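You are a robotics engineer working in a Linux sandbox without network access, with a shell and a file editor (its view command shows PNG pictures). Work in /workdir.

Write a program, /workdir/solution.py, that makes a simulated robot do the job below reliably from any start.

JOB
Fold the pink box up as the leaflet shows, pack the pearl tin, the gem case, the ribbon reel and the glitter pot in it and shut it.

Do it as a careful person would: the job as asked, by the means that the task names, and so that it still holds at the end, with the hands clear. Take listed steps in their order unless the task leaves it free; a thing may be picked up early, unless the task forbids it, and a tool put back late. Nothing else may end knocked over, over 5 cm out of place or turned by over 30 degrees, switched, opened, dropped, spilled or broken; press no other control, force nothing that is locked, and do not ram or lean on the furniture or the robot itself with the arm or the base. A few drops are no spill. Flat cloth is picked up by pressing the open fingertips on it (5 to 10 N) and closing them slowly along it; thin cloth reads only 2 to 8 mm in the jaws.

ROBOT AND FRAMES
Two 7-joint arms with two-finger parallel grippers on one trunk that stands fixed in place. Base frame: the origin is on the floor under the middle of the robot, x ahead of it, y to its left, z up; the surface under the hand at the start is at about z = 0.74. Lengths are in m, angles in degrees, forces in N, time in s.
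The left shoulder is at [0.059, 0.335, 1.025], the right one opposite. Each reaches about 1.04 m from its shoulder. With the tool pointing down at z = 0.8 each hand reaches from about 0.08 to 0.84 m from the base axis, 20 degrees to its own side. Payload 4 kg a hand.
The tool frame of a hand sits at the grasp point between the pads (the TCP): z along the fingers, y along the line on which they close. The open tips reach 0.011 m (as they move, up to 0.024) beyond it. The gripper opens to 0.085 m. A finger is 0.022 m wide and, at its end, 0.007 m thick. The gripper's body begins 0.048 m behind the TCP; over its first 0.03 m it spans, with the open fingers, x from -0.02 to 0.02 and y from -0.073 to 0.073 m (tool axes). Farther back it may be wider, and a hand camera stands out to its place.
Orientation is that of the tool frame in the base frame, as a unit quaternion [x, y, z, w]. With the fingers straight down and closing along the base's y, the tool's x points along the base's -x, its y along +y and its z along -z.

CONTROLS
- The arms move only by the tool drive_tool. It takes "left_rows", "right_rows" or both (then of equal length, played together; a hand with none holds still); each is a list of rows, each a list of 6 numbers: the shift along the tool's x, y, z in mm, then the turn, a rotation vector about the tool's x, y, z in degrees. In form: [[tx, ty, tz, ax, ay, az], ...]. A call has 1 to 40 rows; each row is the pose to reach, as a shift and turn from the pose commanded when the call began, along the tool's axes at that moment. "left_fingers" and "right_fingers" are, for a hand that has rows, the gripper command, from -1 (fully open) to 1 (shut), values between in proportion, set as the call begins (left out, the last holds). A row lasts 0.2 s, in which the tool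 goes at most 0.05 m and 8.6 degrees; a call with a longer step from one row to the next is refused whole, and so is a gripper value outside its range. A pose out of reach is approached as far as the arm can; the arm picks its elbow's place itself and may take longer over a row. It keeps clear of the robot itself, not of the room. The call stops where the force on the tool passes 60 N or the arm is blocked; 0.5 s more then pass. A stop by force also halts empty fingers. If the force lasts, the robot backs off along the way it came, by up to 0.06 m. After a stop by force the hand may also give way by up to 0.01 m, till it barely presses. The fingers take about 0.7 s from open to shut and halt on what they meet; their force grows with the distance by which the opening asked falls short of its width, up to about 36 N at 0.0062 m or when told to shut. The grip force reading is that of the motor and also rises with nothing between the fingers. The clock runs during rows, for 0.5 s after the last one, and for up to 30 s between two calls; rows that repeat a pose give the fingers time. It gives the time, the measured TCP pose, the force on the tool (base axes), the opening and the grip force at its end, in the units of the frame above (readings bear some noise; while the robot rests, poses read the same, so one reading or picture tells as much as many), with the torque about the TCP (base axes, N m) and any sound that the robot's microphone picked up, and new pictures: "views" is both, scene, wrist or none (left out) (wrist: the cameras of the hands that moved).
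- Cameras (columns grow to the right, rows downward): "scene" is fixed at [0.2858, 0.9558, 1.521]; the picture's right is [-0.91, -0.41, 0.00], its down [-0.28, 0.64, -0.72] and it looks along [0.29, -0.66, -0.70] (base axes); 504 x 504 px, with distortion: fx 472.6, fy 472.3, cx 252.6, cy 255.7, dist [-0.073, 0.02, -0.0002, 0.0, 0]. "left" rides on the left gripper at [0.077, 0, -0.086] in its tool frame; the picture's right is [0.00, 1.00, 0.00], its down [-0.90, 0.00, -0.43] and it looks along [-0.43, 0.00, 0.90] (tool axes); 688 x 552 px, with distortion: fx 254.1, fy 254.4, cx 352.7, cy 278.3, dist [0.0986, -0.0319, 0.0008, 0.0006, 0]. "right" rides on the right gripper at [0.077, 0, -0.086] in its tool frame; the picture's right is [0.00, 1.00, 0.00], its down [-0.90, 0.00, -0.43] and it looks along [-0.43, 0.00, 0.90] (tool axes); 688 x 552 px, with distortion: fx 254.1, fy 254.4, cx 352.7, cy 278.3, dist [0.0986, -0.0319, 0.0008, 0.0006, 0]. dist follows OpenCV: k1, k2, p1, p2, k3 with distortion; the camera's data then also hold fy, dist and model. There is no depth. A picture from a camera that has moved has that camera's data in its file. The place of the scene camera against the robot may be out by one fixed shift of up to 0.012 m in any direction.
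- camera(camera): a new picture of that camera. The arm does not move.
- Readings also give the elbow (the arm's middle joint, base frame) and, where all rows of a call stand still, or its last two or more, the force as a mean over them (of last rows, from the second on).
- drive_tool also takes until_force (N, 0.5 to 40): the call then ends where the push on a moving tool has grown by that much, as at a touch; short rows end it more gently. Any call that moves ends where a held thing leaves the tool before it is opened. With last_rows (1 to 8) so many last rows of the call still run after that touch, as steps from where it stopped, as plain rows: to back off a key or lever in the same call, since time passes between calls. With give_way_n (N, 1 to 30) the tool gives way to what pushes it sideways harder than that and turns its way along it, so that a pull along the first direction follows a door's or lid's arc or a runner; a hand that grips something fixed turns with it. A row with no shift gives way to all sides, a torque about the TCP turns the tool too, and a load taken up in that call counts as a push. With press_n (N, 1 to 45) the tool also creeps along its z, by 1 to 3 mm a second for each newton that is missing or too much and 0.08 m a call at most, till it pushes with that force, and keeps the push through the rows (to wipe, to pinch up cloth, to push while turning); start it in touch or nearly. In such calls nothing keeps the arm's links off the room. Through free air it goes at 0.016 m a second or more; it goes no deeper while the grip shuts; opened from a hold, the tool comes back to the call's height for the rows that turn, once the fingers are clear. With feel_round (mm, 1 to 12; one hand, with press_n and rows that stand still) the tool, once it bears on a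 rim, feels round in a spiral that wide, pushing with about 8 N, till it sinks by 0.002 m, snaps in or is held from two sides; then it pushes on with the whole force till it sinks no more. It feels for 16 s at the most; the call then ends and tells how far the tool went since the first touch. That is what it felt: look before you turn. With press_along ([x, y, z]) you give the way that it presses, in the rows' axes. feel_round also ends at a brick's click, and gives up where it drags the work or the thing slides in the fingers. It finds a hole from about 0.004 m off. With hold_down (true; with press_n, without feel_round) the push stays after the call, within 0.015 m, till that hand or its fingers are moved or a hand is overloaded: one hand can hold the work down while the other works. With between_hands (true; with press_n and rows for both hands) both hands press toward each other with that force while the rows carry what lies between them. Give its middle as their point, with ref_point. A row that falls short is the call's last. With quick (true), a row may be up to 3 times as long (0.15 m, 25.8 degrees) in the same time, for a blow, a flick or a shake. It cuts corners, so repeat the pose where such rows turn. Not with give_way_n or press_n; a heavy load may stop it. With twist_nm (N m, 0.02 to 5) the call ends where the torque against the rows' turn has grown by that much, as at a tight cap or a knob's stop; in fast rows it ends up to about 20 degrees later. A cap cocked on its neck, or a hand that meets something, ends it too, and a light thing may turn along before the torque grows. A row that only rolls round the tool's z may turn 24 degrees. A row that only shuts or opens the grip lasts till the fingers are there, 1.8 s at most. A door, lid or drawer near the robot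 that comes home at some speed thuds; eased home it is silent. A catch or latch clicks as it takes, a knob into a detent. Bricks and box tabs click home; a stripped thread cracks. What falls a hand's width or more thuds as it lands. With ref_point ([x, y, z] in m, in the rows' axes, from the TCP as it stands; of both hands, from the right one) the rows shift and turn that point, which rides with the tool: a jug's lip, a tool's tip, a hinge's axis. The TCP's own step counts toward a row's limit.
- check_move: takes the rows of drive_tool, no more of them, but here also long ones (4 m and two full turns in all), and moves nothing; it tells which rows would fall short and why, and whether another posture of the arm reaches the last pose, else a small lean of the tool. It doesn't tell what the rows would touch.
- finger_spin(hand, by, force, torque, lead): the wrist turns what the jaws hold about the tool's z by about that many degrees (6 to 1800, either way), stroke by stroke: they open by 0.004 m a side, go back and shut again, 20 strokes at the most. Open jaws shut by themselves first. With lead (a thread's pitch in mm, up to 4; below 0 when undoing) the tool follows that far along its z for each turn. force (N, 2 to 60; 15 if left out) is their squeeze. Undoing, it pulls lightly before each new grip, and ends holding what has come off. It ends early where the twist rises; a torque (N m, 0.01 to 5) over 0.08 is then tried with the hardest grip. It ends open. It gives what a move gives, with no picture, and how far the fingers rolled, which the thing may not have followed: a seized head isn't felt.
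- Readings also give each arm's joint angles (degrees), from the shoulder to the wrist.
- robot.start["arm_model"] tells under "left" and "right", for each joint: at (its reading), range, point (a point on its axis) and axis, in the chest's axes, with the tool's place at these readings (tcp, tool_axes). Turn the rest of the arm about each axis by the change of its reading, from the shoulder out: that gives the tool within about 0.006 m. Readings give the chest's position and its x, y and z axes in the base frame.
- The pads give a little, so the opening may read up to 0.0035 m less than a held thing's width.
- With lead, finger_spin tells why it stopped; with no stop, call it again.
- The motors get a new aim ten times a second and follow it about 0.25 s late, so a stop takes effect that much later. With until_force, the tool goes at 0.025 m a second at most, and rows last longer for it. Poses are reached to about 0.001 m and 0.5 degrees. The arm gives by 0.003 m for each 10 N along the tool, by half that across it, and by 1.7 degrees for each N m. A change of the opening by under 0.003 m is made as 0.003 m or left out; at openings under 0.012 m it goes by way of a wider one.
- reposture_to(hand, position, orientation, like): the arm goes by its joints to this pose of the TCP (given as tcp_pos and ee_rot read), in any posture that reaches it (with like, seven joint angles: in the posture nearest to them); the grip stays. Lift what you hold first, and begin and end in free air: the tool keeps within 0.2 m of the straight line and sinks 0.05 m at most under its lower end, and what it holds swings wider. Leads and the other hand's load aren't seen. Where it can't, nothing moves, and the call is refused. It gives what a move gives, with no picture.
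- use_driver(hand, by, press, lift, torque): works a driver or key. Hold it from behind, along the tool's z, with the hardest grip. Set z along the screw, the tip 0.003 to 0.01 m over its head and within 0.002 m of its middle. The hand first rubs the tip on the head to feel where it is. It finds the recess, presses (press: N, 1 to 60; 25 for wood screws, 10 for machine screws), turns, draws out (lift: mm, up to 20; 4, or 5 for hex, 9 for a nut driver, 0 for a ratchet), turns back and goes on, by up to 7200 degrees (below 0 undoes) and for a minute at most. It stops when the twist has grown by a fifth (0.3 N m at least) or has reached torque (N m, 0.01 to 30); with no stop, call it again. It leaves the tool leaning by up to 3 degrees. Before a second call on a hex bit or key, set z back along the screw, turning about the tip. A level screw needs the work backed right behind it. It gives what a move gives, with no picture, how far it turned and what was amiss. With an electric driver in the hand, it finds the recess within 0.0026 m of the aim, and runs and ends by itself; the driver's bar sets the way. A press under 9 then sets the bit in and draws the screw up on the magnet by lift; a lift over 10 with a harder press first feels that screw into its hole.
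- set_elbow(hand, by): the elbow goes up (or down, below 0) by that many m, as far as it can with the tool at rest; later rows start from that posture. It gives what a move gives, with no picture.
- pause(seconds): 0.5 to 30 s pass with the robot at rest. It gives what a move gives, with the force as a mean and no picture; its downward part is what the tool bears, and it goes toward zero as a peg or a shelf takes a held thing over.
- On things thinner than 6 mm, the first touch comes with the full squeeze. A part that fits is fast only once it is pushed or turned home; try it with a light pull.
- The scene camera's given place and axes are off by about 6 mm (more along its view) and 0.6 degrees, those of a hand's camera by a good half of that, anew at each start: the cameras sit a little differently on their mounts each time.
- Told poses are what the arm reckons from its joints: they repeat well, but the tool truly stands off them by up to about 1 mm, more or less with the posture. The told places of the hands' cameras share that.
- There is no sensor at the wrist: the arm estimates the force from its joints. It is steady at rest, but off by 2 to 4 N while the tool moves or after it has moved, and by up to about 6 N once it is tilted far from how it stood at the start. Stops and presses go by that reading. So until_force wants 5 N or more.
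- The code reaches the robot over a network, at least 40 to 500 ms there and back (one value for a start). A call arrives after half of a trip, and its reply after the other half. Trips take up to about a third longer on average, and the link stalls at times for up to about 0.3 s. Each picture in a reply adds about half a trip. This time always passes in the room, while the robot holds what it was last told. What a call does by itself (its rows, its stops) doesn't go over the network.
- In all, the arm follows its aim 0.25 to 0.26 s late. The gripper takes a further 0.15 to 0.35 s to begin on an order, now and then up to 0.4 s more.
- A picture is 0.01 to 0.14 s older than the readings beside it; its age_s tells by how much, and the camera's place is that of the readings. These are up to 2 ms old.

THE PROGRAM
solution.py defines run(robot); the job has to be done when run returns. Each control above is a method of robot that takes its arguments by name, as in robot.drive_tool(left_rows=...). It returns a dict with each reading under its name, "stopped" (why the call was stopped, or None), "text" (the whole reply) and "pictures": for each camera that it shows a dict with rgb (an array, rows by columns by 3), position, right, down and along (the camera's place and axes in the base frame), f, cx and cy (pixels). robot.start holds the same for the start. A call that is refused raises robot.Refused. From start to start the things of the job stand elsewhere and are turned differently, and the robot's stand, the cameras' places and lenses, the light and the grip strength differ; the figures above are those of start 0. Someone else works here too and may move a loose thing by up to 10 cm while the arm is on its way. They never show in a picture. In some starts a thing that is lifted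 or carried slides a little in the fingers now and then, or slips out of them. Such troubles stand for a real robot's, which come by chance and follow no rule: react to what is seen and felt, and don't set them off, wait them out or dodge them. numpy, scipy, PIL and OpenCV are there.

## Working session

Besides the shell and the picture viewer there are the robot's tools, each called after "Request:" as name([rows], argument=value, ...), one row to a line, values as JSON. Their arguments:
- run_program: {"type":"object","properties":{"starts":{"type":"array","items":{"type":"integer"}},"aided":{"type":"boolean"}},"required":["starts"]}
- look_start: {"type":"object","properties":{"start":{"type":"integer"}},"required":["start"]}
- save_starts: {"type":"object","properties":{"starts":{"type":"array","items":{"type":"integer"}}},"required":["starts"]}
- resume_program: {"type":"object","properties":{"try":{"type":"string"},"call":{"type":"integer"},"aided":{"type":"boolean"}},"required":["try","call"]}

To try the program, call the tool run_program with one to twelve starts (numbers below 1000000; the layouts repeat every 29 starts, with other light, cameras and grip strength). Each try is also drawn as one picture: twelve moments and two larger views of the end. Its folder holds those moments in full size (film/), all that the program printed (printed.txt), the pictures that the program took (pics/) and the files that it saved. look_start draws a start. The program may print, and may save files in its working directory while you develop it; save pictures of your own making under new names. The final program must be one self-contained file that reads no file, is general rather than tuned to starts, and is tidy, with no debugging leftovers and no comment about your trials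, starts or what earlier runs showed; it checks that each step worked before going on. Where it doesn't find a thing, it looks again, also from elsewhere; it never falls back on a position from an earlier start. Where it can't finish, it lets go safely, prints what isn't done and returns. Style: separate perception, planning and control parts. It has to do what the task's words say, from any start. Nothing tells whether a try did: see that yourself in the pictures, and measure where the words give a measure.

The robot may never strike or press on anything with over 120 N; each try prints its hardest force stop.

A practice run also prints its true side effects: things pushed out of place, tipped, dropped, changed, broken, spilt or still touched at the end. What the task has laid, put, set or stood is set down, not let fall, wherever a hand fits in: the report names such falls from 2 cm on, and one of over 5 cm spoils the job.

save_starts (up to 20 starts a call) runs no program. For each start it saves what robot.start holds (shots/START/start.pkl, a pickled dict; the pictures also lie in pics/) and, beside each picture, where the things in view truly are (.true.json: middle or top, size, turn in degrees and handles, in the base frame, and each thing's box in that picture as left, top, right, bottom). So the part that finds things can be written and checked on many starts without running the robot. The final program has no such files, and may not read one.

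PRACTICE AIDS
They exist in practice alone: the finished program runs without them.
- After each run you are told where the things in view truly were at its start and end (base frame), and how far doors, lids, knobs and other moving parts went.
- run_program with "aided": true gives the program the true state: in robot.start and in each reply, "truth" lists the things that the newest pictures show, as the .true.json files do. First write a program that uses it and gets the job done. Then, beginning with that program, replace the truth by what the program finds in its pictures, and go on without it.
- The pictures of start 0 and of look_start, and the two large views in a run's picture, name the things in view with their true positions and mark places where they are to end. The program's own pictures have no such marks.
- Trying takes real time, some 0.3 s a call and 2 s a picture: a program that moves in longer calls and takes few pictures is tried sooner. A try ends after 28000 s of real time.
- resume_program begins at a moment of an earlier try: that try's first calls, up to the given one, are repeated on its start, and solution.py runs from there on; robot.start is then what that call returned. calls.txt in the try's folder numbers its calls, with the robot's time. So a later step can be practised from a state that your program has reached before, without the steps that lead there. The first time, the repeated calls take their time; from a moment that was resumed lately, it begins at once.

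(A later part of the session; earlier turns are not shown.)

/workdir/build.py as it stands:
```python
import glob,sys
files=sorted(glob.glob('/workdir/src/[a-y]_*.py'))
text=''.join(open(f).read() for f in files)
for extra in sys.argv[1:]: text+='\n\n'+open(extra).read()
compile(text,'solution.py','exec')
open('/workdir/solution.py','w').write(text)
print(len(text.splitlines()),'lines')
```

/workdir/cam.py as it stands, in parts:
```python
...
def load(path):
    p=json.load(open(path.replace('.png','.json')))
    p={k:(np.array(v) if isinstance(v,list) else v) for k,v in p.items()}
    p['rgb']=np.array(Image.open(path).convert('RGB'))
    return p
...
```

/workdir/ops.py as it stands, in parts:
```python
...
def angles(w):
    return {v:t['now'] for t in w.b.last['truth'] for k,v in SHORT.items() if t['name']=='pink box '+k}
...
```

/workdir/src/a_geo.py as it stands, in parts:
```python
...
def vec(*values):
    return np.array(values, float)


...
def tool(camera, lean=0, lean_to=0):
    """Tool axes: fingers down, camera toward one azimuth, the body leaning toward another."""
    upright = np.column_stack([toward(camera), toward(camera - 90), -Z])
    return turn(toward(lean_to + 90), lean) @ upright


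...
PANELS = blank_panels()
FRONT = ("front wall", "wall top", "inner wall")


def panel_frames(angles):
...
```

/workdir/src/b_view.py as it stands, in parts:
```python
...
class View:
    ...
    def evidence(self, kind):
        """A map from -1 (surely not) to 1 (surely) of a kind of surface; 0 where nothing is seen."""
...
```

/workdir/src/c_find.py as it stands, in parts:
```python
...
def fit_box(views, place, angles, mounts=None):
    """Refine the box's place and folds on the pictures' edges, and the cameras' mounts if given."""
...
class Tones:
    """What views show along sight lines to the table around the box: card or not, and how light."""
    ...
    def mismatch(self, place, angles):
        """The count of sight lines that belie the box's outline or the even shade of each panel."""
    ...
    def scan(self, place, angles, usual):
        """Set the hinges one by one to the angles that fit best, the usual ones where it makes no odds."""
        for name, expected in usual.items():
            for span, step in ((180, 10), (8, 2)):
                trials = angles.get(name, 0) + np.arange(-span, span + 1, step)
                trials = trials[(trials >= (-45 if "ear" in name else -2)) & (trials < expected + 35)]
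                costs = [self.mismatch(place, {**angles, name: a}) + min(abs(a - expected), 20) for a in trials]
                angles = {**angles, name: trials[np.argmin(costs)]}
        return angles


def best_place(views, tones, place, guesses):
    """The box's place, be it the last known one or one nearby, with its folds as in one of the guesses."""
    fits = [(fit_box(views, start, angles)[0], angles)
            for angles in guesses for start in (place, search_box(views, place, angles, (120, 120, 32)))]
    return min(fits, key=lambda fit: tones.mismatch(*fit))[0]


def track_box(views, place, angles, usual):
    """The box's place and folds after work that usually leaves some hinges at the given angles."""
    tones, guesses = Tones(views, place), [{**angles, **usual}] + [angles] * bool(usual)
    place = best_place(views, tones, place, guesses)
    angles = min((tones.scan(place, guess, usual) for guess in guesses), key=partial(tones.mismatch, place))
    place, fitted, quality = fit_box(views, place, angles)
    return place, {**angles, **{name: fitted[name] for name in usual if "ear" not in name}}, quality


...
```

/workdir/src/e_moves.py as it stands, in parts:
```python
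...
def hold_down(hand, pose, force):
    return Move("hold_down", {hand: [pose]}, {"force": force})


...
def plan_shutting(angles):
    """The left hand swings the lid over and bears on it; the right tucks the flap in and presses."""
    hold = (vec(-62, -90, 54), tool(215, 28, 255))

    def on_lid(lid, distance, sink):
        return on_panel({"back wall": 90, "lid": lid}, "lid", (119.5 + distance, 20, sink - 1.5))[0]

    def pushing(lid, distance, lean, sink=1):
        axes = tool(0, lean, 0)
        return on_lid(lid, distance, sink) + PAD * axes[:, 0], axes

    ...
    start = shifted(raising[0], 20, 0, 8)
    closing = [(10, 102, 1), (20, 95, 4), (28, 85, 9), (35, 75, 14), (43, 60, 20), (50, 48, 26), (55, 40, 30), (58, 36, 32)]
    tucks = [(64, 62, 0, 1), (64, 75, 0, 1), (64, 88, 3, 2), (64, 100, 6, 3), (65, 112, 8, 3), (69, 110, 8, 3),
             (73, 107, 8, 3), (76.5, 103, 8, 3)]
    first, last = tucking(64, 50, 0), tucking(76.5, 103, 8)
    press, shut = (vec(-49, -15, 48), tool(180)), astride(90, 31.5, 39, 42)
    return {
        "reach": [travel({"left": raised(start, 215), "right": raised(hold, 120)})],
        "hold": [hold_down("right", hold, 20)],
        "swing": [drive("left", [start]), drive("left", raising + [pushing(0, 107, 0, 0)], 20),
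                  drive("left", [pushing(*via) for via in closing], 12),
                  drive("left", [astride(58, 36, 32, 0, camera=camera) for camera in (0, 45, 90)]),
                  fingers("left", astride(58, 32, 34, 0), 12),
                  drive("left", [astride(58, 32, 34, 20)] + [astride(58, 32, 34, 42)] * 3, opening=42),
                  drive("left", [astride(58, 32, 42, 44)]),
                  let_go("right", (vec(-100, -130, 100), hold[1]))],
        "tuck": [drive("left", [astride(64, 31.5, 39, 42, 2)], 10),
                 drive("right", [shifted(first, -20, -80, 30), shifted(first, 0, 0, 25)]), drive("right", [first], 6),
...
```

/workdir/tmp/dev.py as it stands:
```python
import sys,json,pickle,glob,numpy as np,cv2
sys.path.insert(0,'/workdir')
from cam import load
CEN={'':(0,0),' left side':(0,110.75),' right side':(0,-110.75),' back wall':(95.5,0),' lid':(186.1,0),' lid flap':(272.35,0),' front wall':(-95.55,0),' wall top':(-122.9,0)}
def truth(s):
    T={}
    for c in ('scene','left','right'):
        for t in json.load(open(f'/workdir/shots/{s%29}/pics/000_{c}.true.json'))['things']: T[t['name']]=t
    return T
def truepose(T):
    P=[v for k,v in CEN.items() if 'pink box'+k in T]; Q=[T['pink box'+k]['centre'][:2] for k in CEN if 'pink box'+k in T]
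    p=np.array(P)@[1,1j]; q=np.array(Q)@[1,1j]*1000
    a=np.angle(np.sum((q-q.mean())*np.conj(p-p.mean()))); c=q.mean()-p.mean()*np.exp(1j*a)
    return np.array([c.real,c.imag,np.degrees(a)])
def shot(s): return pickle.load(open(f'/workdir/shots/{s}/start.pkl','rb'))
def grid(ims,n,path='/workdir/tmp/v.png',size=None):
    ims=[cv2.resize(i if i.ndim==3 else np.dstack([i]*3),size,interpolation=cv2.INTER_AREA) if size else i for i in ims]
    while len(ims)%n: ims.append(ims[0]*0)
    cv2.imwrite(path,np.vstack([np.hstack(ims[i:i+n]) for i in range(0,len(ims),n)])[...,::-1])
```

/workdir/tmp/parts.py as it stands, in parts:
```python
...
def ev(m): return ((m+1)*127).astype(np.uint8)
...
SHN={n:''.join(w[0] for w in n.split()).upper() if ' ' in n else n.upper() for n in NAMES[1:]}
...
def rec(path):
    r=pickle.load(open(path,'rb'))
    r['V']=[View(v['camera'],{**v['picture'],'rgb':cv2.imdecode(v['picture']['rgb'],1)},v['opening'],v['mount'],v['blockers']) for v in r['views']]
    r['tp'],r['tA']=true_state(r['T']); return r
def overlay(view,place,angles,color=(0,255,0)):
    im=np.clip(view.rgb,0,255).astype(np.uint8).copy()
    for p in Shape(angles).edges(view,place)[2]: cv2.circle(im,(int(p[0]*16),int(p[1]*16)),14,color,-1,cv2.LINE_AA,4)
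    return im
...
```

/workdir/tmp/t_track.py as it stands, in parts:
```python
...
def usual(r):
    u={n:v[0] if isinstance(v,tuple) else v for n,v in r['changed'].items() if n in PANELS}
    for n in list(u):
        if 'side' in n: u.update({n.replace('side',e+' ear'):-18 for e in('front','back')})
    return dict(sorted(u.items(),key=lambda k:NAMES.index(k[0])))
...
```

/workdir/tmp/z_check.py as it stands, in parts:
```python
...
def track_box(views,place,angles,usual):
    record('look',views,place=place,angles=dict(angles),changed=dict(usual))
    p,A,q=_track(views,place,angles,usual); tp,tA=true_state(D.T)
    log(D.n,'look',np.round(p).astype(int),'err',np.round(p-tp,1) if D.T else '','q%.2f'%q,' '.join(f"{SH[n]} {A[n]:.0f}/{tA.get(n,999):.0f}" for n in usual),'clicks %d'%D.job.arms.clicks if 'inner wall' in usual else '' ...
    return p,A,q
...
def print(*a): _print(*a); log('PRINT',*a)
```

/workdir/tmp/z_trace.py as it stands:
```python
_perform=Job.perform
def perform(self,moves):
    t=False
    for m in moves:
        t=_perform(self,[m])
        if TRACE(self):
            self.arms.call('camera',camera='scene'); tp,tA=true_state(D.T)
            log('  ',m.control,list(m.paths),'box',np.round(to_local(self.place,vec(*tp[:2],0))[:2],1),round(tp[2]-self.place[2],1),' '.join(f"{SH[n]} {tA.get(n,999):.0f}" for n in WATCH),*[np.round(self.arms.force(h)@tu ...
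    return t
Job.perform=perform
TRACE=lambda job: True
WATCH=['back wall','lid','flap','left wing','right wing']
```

```bash
cd /workdir; python3 - <<'E'
s=open('src/e_moves.py').read()
s=s.replace("hold = (vec(-62, -90, 54), tool(215, 28, 255))","hold = (vec(-32, -88, 54), tool(215, 28, 255))")
s=s.replace('''        "hold": [hold_down("right", hold, 20)],
        "swing"''','''        "hold": [hold_down("right", hold, 28)],
        "swing"''')
open('src/e_moves.py','w').write(s)
s=open('tmp/z_trace.py').read()
s=s.replace("'left wing','right wing'","'left wing','right wing','right side'")
open('tmp/z_trace.py','w').write(s)
E
python3 build.py tmp/z_check.py tmp/z_trace.py tmp/z_res.py
```

```text
1751 lines
```

Request:
resume_program(try="062_start30", call=418, aided=true)

```text
start 30: the program ran to its end; ended at 891 s after 51 calls; force stops 0; side effects: none; picture: runs/064_start30/film.png
truly, at the start (base frame, m): pink box middle [0.53, 0.141, 0.741], turned -12.0 degrees; pearl tin middle [0.534, -0.214, 0.754], turned 71.0 degrees; pink box inside top [0.53, 0.142, 0.743], turned -12.0 degrees; gem case middle [0.561, -0.134, 0.754], turned 71.0 degrees; ribbon reel middle [0.613, -0.241, 0.754], turned 71.0 degrees; glitter pot middle [0.64, -0.162, 0.754], turned 71.0 degrees; pink box left side middle [0.422, 0.164, 0.741], turned to 0.0 degrees (shut 90.0, open 0.0); pink box left front ear middle [0.401, 0.069, 0.741], turned to -0.0 degrees (shut 90.0, open 0.0); pink box front wall middle [0.509, 0.047, 0.741], turned to -0.0 degrees (shut 90.0, open 0.0); supplies tray middle [0.587, -0.188, 0.745], turned 71.0 degrees; pink box left back ear middle [0.442, 0.257, 0.741], turned to 0.0 degrees (shut 90.0, open 0.0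); pink box wall top middle [0.503, 0.02, 0.741], turned to -0.0 degrees (shut 90.0, open 0.0); pink box back wall middle [0.55, 0.234, 0.741], turned to -0.0 degrees (shut 90.0, open 0.0); pink box inner wall middle [0.498, -0.006, 0.741], turned to 0.0 degrees (shut 90.0, open 0.0); pink box right side middle [0.638, 0.117, 0.741], turned to 0.0 degrees (shut 90.0, open 0.0); pink box right front ear middle [0.617, 0.022, 0.741], turned to -0.0 degrees (shut 90.0, open 0.0)
truly, at the end (base frame, m): pink box right lid wing middle [0.47, 0.019, 0.77], turned to 99.9 degrees (shut 90.0, open 0.0); pink box left lid wing middle [0.417, 0.167, 0.77], turned to 100.9 degrees (shut 90.0, open 0.0); pink box right side middle [0.468, 0.011, 0.766], turned to 91.6 degrees (shut 90.0, open 0.0); pink box left side middle [0.411, 0.173, 0.766], turned to 89.4 degrees (shut 90.0, open 0.0); pink box lid middle [0.446, 0.094, 0.788], turned to 93.6 degrees (shut 90.0, open 0.0); pink box back wall middle [0.508, 0.116, 0.766], turned to 87.5 degrees (shut 90.0, open 0.0); pink box wall top middle [0.375, 0.069, 0.79], turned to 88.1 degrees (shut 90.0, open 0.0); pink box inner wall middle [0.378, 0.07, 0.766], turned to 91.5 degrees (shut 90.0, open 0.0); pink box front wall middle [0.372, 0.068, 0.766], turned to 89.4 degrees (shut 90.0, open 0.0); supplies tray middle [0.587, -0.188, 0.745], turned 71.0 degrees
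truly, parts that move: pink box left side turns from 90 (shut) to 0 (open) degrees: 0 at the start, 0 to 89.4 on the way, 89.4 at the end; pink box left front ear turns from 90 (shut) to 0 (open) degrees: -0 at the start, -0 to -0 on the way, -0 at the end; pink box front wall turns from 90 (shut) to 0 (open) degrees: -0 at the start, -0 to 89.4 on the way, 89.4 at the end; pink box left back ear turns from 90 (shut) to 0 (open) degrees: 0 at the start, 0 to 99.4 on the way, 89.5 at the end; pink box wall top turns from 90 (shut) to 0 (open) degrees: -0 at the start, -0 to 88.8 on the way, 88.1 at the end; pink box back wall turns from 90 (shut) to 0 (open) degrees: -0 at the start, -0 to 90.9 on the way, 87.5 at the end; pink box inner wall turns from 90 (shut) to 0 (open) degrees: 0 at the start, 0 to 91.5 on the way, 91.5 at the end; pink box right side turns from 90 (shut) to 0 (open) degrees: 0 at the start, 0 to 91.6 on the way, 91.6 at the end
```

```bash
cd /workdir; cut -c1-170 runs/064_start30/log.txt
```

```text
836s    travel ['left', 'right'] box [-1.5 -0.2] 0.2 BW 38 LID -0 FLAP 47 LW 101 RW 101 RS 90 [ 2  0 -1] [ 0 -1  1]
839s    hold_down ['right'] box [-1.5 -0.2] 0.2 BW 38 LID -0 FLAP 47 LW 101 RW 101 RS 92 [ 2  0 -2] [-4 -4 24]
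841s    drive ['left'] box [-1.5 -0.2] 0.2 BW 38 LID -0 FLAP 47 LW 101 RW 101 RS 92 [1 0 0] [-4 -5 27]
844s    drive ['left'] box [-1.2  0.8] 0.2 BW 38 LID 6 FLAP 47 LW 101 RW 101 RS 92 [ 2  1 -2] [-4 -5 26]
848s    drive ['left'] box [-1.2  0.8] 0.5 BW 91 LID 55 FLAP 47 LW 101 RW 101 RS 92 [1 2 2] [-3 -6 27]
851s    drive ['left'] box [-1.2  0.8] 0.5 BW 91 LID 56 FLAP 47 LW 101 RW 101 RS 92 [ 1  1 -1] [-3 -6 28]
853s    drive ['left'] box [-0.9  1.7] 0.5 BW 91 LID 55 FLAP 47 LW 101 RW 101 RS 92 [1 1 0] [-3 -6 28]
854s    drive ['left'] box [-0.9  1.7] 0.7 BW 91 LID 56 FLAP 47 LW 101 RW 101 RS 92 [ 1  0 -1] [-3 -5 28]
855s    drive ['left'] box [-0.9  1.7] 0.7 BW 91 LID 56 FLAP 47 LW 101 RW 101 RS 92 [1 0 2] [-3 -6 29]
857s    let_go ['right'] box [-1.9  2. ] 0.7 BW 91 LID 55 FLAP 47 LW 101 RW 101 RS 92 [0 1 1] [1 0 1]
858s    drive ['left'] box [-1.9  2. ] 0.7 BW 91 LID 62 FLAP 47 LW 101 RW 101 RS 92 [0 1 0] [1 0 0]
861s    drive ['right'] box [-1.9  2. ] 0.7 BW 91 LID 62 FLAP 47 LW 101 RW 101 RS 92 [1 1 0] [-1 -1  2]
863s    drive ['right'] box [-1.9  2. ] 0.7 BW 91 LID 64 FLAP 48 LW 101 RW 101 RS 92 [-1  1 -1] [1 0 2]
870s    drive ['left', 'right'] box [2.2 1.8] 1.7 BW 87 LID 85 FLAP 92 LW 101 RW 101 RS 92 [3 2 3] [-3 -2  2]
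873s    drive ['right'] box [0.  1.4] 1.6 BW 87 LID 85 FLAP 92 LW 101 RW 101 RS 92 [2 1 2] [ 0 -2  1]
874s    drive ['right'] box [0.  1.4] 1.6 BW 87 LID 86 FLAP 92 LW 101 RW 101 RS 92 [2 2 2] [ 1 -2  1]
877s    drive ['left', 'right'] box [0.  1.4] 1.6 BW 88 LID 94 FLAP 86 LW 101 RW 100 RS 92 [-1  0 -1] [1 0 3]
880s    drive ['left'] box [0.  1.4] 1.6 BW 88 LID 94 FLAP 86 LW 101 RW 100 RS 92 [-1  1 -3] [ 0 -1  2]
883s    drive ['right'] box [0.  1.4] 1.6 BW 88 LID 94 FLAP 86 LW 101 RW 100 RS 92 [ 0  2 -3] [1 0 2]
891s 2 look [441  92  19] err [ 1.1 -0.2 -0. ] q0.57 BW 86/88 LID 113/94 FLAP 86/86 
```

```bash
cd /workdir; cat tmp/t_track.py; python3 - <<'E'
s=open('src/c_find.py').read()
s=s.replace('''                trials = trials[(trials >= (-45 if "ear" in name else -2)) & (trials < expected + 35)]''','''                trials = trials[(trials >= (-45 if "ear" in name else -2)) & (trials <= STOPS.get(name, expected + 35))]''')
s=s.replace('''    tones, guesses = Tones(views, place), [{**angles, **usual}] + [angles] * bool(usual)
''','''    guesses = [{**angles, **{name: part * angle + (1 - part) * angles.get(name, 0) for name, angle in usual.items()}}
               for part in ((1, 0.5, 0) if usual else (1,))]
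    tones = Tones(views, place)
''')
open('src/c_find.py','w').write(s)
s=open('src/a_geo.py').read()
s=s.replace('''FRONT = ("front wall", "wall top", "inner wall")
''','''FRONT = ("front wall", "wall top", "inner wall")
STOPS = {"front wall": 92, "wall top": 92, "inner wall": 98, "back wall": 91, "lid": 96}
''')
open('src/a_geo.py','w').write(s)
E
ls -d runs/0[56]*/ | tr '\n' ' '; nproc
```

```text
exec(open('/workdir/tmp/parts.py').read())
import time
rng=np.random.default_rng(0)
def usual(r):
    u={n:v[0] if isinstance(v,tuple) else v for n,v in r['changed'].items() if n in PANELS}
    for n in list(u):
        if 'side' in n: u.update({n.replace('side',e+' ear'):-18 for e in('front','back')})
    return dict(sorted(u.items(),key=lambda k:NAMES.index(k[0])))
for s in sys.argv[1:]:
  prev=None
  for f in sorted(glob.glob(f'runs/{s}/rec*_look.pkl')):
    r=rec(f); u=usual(r); out=''
    for tag,rr in (('pos',r),('neg',prev)):
        if rr is None or (tag=='neg' and not u): continue
        t=time.time()
        start=r['place'] if tag=='pos' else rr['tp']+np.r_[rng.uniform(-70,70,2),rng.uniform(-20,20)]
        p,A,q=track_box(rr['V'],start,{n:a for n,a in r['angles'].items()},u)
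        out+=f" | {tag} {np.round(p-rr['tp'],1)} q{q:.2f} "+' '.join(f"{SHN[n]} {A[n]:.0f}/{rr['tA'][n]:.0f}"+('<<<' if abs(A[n]-rr['tA'][n])>7 else '') for n in u)
    print(f[-12:-9],out,'%.1fs'%(time.time()-t),flush=True); prev=r
runs/050_start9/ runs/051_start9/ runs/052_start9/ runs/053_start9/ runs/054_start9/ runs/055_start9/ runs/056_start9/ runs/057_start16/ runs/057_start2/ runs/057_start25/ runs/057_start7/ runs/058_start9/ runs/059_start1/ runs/059_start14/ runs/059_start2/ runs/059_start25/ runs/059_start7/ runs/059_start9/ runs/060_start1/ runs/060_start14/ runs/060_start7/ runs/061_start29/ runs/061_start30/ runs/061_start32/ runs/061_start33/ runs/061_start35/ runs/061_start37/ runs/062_start30/ runs/062_start32/ runs/062_start37/ runs/062_start39/ runs/062_start40/ runs/062_start41/ runs/063_start30/ runs/064_start30/ 2
```

```bash
cd /workdir; cat > tmp/t_multi.py <<'E'
exec(open('/workdir/tmp/parts.py').read())
import time
key=sys.argv[1]
for f in sorted(sum((glob.glob(f'runs/{p}/rec*_look.pkl') for p in sys.argv[2:]),[])):
    r=pickle.load(open(f,'rb'))
    if key not in r['changed']: continue
    r=rec(f); u={n:v[0] if isinstance(v,tuple) else v for n,v in r['changed'].items() if n in PANELS}
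    t=time.time(); p,A,q=track_box(r['V'],r['place'],dict(r['angles']),u)
    print(f[5:-9],f"{np.round(p-r['tp'],1)} q{q:.2f} "+' '.join(f"{SHN[n]} {A[n]:.0f}/{r['tA'][n]:.0f}"+('<<<' if abs(A[n]-r['tA'][n])>7 else '') for n in u),'%.1fs'%(time.time()-t),flush=True)
E
export OMP_NUM_THREADS=1; (python3 tmp/t_multi.py lid '059*' '06*' > tmp/o1.txt &  python3 tmp/t_multi.py 'inner wall' '059*' '06*' > tmp/o2.txt; wait); cat tmp/o1.txt tmp/o2.txt
```

```text
059_start1/rec040 [ -30.3 -119.1   11.8] q0.17 LID 104/5<<< BW 79/36<<< FLAP 86/50<<< 4.2s
059_start1/rec042 [  6.9 -66.6 -35.4] q0.07 LID 96/5<<< BW 92/36<<< FLAP 86/50<<< 4.5s
059_start1/rec044 [  9.3 -70.1 -36.2] q0.07 LID 96/5<<< BW 95/36<<< FLAP 86/50<<< 4.2s
059_start1/rec046 [  9.8 -65.5 -36.8] q0.05 LID 91/5<<< BW 91/36<<< FLAP 86/50<<< 4.5s
059_start2/rec038 [ 0.9 -0.3 -0. ] q0.68 LID 94/94 BW 88/88 FLAP 38/86<<< 5.1s
059_start25/rec038 [ 0.6 -0.1  0.1] q0.73 LID 94/94 BW 88/88 FLAP 40/86<<< 4.9s
059_start9/rec038 [ 0.6 -1.1 -0.3] q0.77 LID 94/94 BW 87/88 FLAP 86/86 4.9s
061_start29/rec045 [ 0.4 -0.2 -0.6] q0.77 BW 89/88 LID 93/93 FLAP 41/87<<< 4.3s
061_start33/rec049 [ 0.8  1.  -0.3] q0.80 BW 89/88 LID 92/93 FLAP 86/88 4.9s
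061_start35/rec045 [ 0.8 -1.2  0.2] q0.84 BW 89/89 LID 92/93 FLAP 43/88<<< 4.6s
061_start37/rec047 [1.4 0.8 0.4] q0.75 BW 88/89 LID 90/89 FLAP -1/82<<< 4.1s
062_start30/rec052 [ 1.1  0.  -0.3] q0.57 BW 51/50 LID 40/40 FLAP 72/70 3.1s
062_start30/rec053 [ 1.4  2.4 -0.5] q0.51 BW 54/50 LID 36/40 FLAP 76/70 2.6s
062_start30/rec054 [ 1.   1.2 -0.7] q0.57 BW 53/50 LID 37/40 FLAP 78/70<<< 3.9s
062_start30/rec056 [ 0.8 -0.4 -0.8] q0.58 BW 88/88 LID 6/94<<< FLAP 86/85 5.0s
062_start30/rec057 [-6.9 -2.7 -0.5] q0.74 BW 78/88<<< LID 104/94<<< FLAP 86/85 4.3s
062_start32/rec045 [ 0.3  0.8 -0.4] q0.84 BW 89/89 LID 92/92 FLAP 39/88<<< 5.1s
062_start37/rec047 [ 1.4 -0.1  0.1] q0.72 BW 87/88 LID 94/94 FLAP 86/86 4.7s
062_start39/rec047 [ 0.5 -1.1  0.1] q0.82 BW 88/88 LID 93/93 FLAP 86/88 4.8s
062_start40/rec047 [ 0.4 -1.1 -0.3] q0.82 BW 89/88 LID 92/93 FLAP 86/87 4.2s
062_start41/rec050 [-0.9  0.6 -0.5] q0.80 BW 88/88 LID 94/94 FLAP 38/86<<< 3.7s
063_start30/rec002 [ 1.9 -0.5 -0.2] q0.53 BW 88/89 LID 10/93<<< FLAP 74/87<<< 3.9s
064_start30/rec002 [ 0.7 -0.4  0.3] q0.51 BW 88/88 LID 9/94<<< FLAP 86/86 3.5s
059_start1/rec015 [-0.4  1.1 -0.2] q0.75 FW 90/90 WT 92/80<<< IW 83/99<<< 4.9s
059_start14/rec013 [ 0.1  0.4 -0.3] q0.72 FW 91/89 WT 86/86 IW 90/93 4.8s
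059_start2/rec013 [ 0.6 -1.1  0.2] q0.70 FW 90/89 WT 90/83<<< IW 88/96<<< 4.7s
059_start25/rec013 [-0.2  0.4  0.2] q0.73 FW 90/89 WT 92/88 IW 83/91<<< 4.6s
059_start7/rec017 [-1.7  0.8 -0.1] q0.80 FW 17/21 WT 53/1<<< IW 0/49<<< 5.2s
059_start7/rec019 [-1.7  0.7 -0.1] q0.80 FW 22/21 WT -2/1 IW 54/49 5.2s
059_start7/rec021 [-0.4  0.7 -0.1] q0.76 FW 20/21 WT -2/1 IW 60/49<<< 5.0s
059_start7/rec023 [-0.1  0.6 -0.1] q0.76 FW 19/21 WT -2/1 IW 60/49<<< 4.8s
059_start9/rec013 [ 0.7 -1.6 -0.2] q0.71 FW 89/89 WT 84/83 IW 90/96 4.8s
061_start29/rec012 [-0.9  0.2 -0.1] q0.83 FW 51/51 WT 63/42<<< IW 46/71<<< 4.0s
061_start29/rec014 [ 0.3 -0.4  0.1] q0.72 FW 90/89 WT 84/84 IW 92/96 3.0s
061_start30/rec012 [ 0.4  0.1 -0.5] q0.80 FW 1/0 WT 0/2 IW 0/-1 3.0s
061_start30/rec014 [ 1.2  0.2 -0.5] q0.79 FW 1/0 WT -2/2 IW 2/-1 2.5s
061_start30/rec016 [ 0.9 -0.1  0.1] q0.76 FW 3/0 WT -2/5 IW 2/-1 4.2s
061_start30/rec018 [ 1.   0.4 -0.1] q0.77 FW 3/0 WT -2/5 IW 2/-1 4.4s
061_start33/rec014 [ 0.5  0.7 -0.4] q0.83 FW 52/52 WT 67/45<<< IW 48/71<<< 4.4s
061_start33/rec016 [ 1.3  0.8 -0. ] q0.64 FW 87/89 WT 86/83 IW 90/96 4.2s
061_start35/rec014 [ 0.4 -0.9  0.4] q0.72 FW 91/89 WT 80/88<<< IW 92/91 4.1s
061_start37/rec012 [1.1 0.2 0.6] q0.77 FW 52/53 WT 26/38<<< IW 90/69<<< 4.2s
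062_start30/rec014 [ 0.8 -0.1  0.1] q0.69 FW 91/89 WT 89/90 IW 86/90 3.8s
062_start32/rec014 [-0.  -0.5 -0.3] q0.70 FW 89/89 WT 91/88 IW 78/91<<< 3.9s
062_start37/rec016 [ 0.8 -1.1  0.6] q0.70 FW 91/89 WT 86/85 IW 92/94 3.3s
062_start39/rec016 [ 0.3 -0.6  0.3] q0.73 FW 92/89 WT 82/83 IW 92/96 3.0s
062_start40/rec014 [ 0.2 -0.2 -0.1] q0.84 FW 48/52 WT 69/41<<< IW 46/73<<< 3.4s
062_start40/rec016 [ 0.8 -0.9  0. ] q0.73 FW 89/89 WT 92/86 IW 88/93 3.3s
062_start41/rec014 [-0.2  0.8 -0.4] q0.83 FW 51/52 WT 32/45<<< IW 90/72<<< 3.9s
062_start41/rec016 [0.5 0.  0.1] q0.68 FW 90/89 WT 82/90<<< IW 92/89 3.5s
```

```bash
cd /workdir; OMP_NUM_THREADS=1 python3 - <<'E'
exec(open('/workdir/tmp/parts.py').read())
ims=[]
for f in ('064_start30/rec002','061_start37/rec047'):
    r=rec(f'runs/{f}_look.pkl')
    for v in r['V']:
        ims+= [overlay(v,r['tp'],r['tA'])[:400], np.dstack([ev(v.evidence('any card'))[:400]]*3)]
grid(ims,2)
E
```

```text
(no output)
```

View /workdir/tmp/v.png

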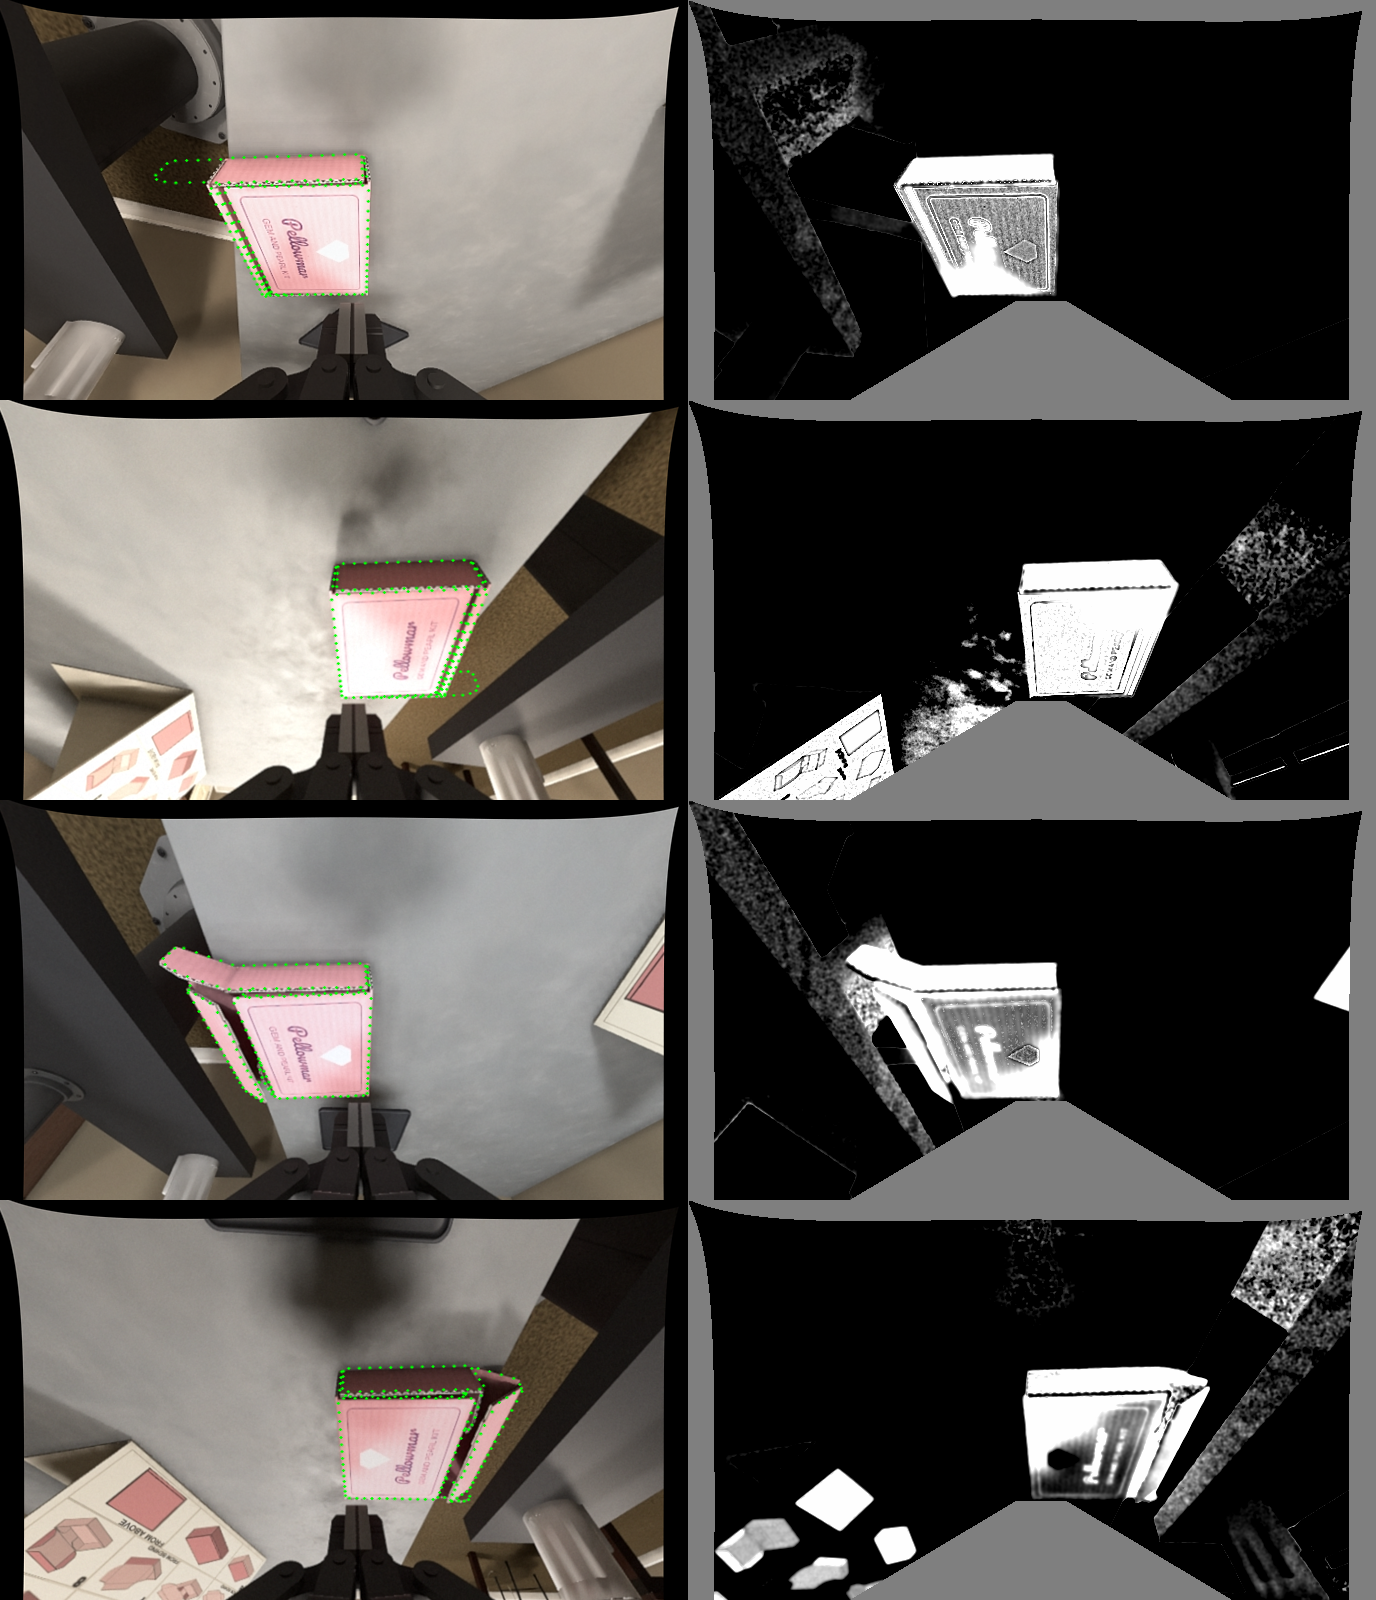

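```bash
cd /workdir; cat > tmp/t_cand.py <<'E'
exec(open('/workdir/tmp/parts.py').read())
for f in sys.argv[1:]:
    r=rec(f'runs/{f}_look.pkl'); u={n:v[0] if isinstance(v,tuple) else v for n,v in r['changed'].items() if n in PANELS}
    V,angles=r['V'],dict(r['angles'])
    guesses=[{**angles, **{name: part * angle + (1 - part) * angles.get(name, 0) for name, angle in u.items()}} for part in (1,.5,0)]
    tones=Tones(V,r['place']); place=best_place(V,tones,r['place'],guesses)
    print(f,np.round(place-r['tp'],1),[round(r['tA'][n]) for n in u])
    for g in guesses+[tones.scan(place,g,u) for g in guesses]:
        p,A,q=fit_box(V,place,g)
        print('   ',[round(g[n]) for n in u],[round(A[n]) for n in u],np.round(p-r['tp'],1),'mis %.0f %.0f q %.2f'%(tones.mismatch(place,g),tones.mismatch(p,A),q))
E
export OMP_NUM_THREADS=1; (python3 tmp/t_cand.py 064_start30/rec002 062_start30/rec056 062_start30/rec057 > tmp/o1.txt &  python3 tmp/t_cand.py 062_start30/rec052 062_start41/rec050 062_start40/rec014 > tmp/o2.txt; wait); cat tmp/o1.txt tmp/o2.txt
```

```text
064_start30/rec002 [ 1.  -0.2 -0. ] [88, 94, 86]
    [88, 94, 86] [87, 94, 86] [ 0.9 -0.1  0. ] mis 2457 2393 q 0.74
    [64, 47, 67] [84, 16, 67] [ 1.1 -0.3 -0.1] mis 3130 2350 q 0.49
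    [39, 0, 48] [39, 0, 48] [ 1.2 -0.3 -0.1] mis 8477 8380 q 0.36
    [88, 94, 86] [87, 94, 86] [ 0.9 -0.1  0. ] mis 2457 2393 q 0.74
    [60, 45, 71] [60, 45, 71] [ 1.1 -0.4 -0.1] mis 2964 2865 q 0.40
    [89, 8, 86] [88, 9, 86] [ 0.7 -0.4  0.3] mis 2407 2326 q 0.51
062_start30/rec056 [ 0.9 -0.  -0.6] [88, 94, 85]
    [88, 94, 86] [87, 94, 86] [ 1.   0.  -0.5] mis 2491 2379 q 0.72
    [71, 65, 82] [75, 59, 98] [ 0.9 -0.4 -1.3] mis 3481 3122 q 0.40
    [53, 37, 78] [56, 33, 78] [ 1.  -0.3 -0.7] mis 4381 4282 q 0.39
    [88, 8, 86] [88, 6, 86] [ 0.8 -0.4 -0.8] mis 2386 2229 q 0.58
    [41, 63, 70] [44, 74, 70] [ 1.1 -0.3 -0.7] mis 3299 3570 q 0.35
    [67, 35, 84] [87, 9, 84] [ 1.  -0.4 -0.9] mis 2795 2293 q 0.52
062_start30/rec057 [-1.3 -0.4 -0.5] [88, 94, 85]
    [88, 94, 86] [78, 104, 86] [-6.9 -2.7 -0.5] mis 1386 1287 q 0.73
    [71, 65, 82] [71, 57, 73] [-6.9 -0.4 -0.4] mis 2512 2967 q 0.41
    [53, 37, 78] [44, 50, 78] [-0.9  1.3 -0.2] mis 3208 3104 q 0.40
    [86, 96, 86] [78, 104, 86] [-6.9 -2.7 -0.5] mis 1358 1283 q 0.74
    [89, 95, 86] [78, 104, 86] [-7.  -2.8 -0.5] mis 1379 1283 q 0.74
    [61, 95, 78] [77, 99, 62] [ 0.1  0.7 -0.8] mis 1966 1390 q 0.61
062_start30/rec052 [-1.   3.3 -0.2] [50, 40, 70]
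    [88, 94, 86] [96, 84, 85] [ 1.1  0.4 -0.2] mis 5407 5354 q 0.58
    [64, 47, 67] [64, 48, 67] [ 1.3 -0.3 -0. ] mis 5270 5120 q 0.42
    [39, 0, 48] [55, -12, 50] [ 1.3 -0.2 -0.1] mis 8404 7922 q 0.44
    [2, 94, 0] [3, 94, -3] [ 1.5 -0.4 -0.2] mis 3805 3696 q 0.45
    [46, 45, 67] [51, 40, 72] [ 1.1  0.  -0.3] mis 3483 3245 q 0.57
    [79, 0, 98] [80, 0, 102] [ 1.3 -0.3 -0.1] mis 3905 3822 q 0.46
062_start41/rec050 [-0.4  0.6 -0.6] [88, 94, 86]
    [88, 94, 86] [88, 94, 86] [-0.7  0.6 -0.6] mis 1490 1490 q 0.79
    [64, 47, 68] [64, 48, 68] [-0.1  0.3 -0.7] mis 2310 2427 q 0.44
    [39, 0, 50] [38, -1, 48] [-0.2  0.3 -0.7] mis 8586 8679 q 0.40
    [88, 94, 34] [88, 94, 38] [-0.9  0.6 -0.5] mis 1459 1460 q 0.80
    [58, 45, 72] [60, 46, 72] [-0.2  0.3 -0.7] mis 2124 2119 q 0.43
    [89, 92, 86] [88, 93, 86] [-0.6  0.6 -0.6] mis 1500 1493 q 0.78
062_start40/rec014 [ 0.5 -0.1 -0.1] [52, 41, 73]
    [89, 86, 92] [95, 86, 92] [ 0.5 -0.5 -0. ] mis 2866 2832 q 0.60
    [44, 43, 46] [51, 43, 46] [ 0.5 -0.1 -0.1] mis 2388 2417 q 0.69
    [0, 0, 0] [4, 0, 0] [ 0.4 -0.4 -0.1] mis 3214 3343 q 0.63
    [37, 52, 92] [35, 52, 92] [ 0.8 -0.5 -0. ] mis 2350 2361 q 0.73
    [46, 69, 46] [48, 69, 46] [ 0.2 -0.2 -0.1] mis 2287 2270 q 0.84
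    [92, 6, 0] [91, 6, 0] [ 0.5 -0.6 -0. ] mis 2671 2687 q 0.73
```

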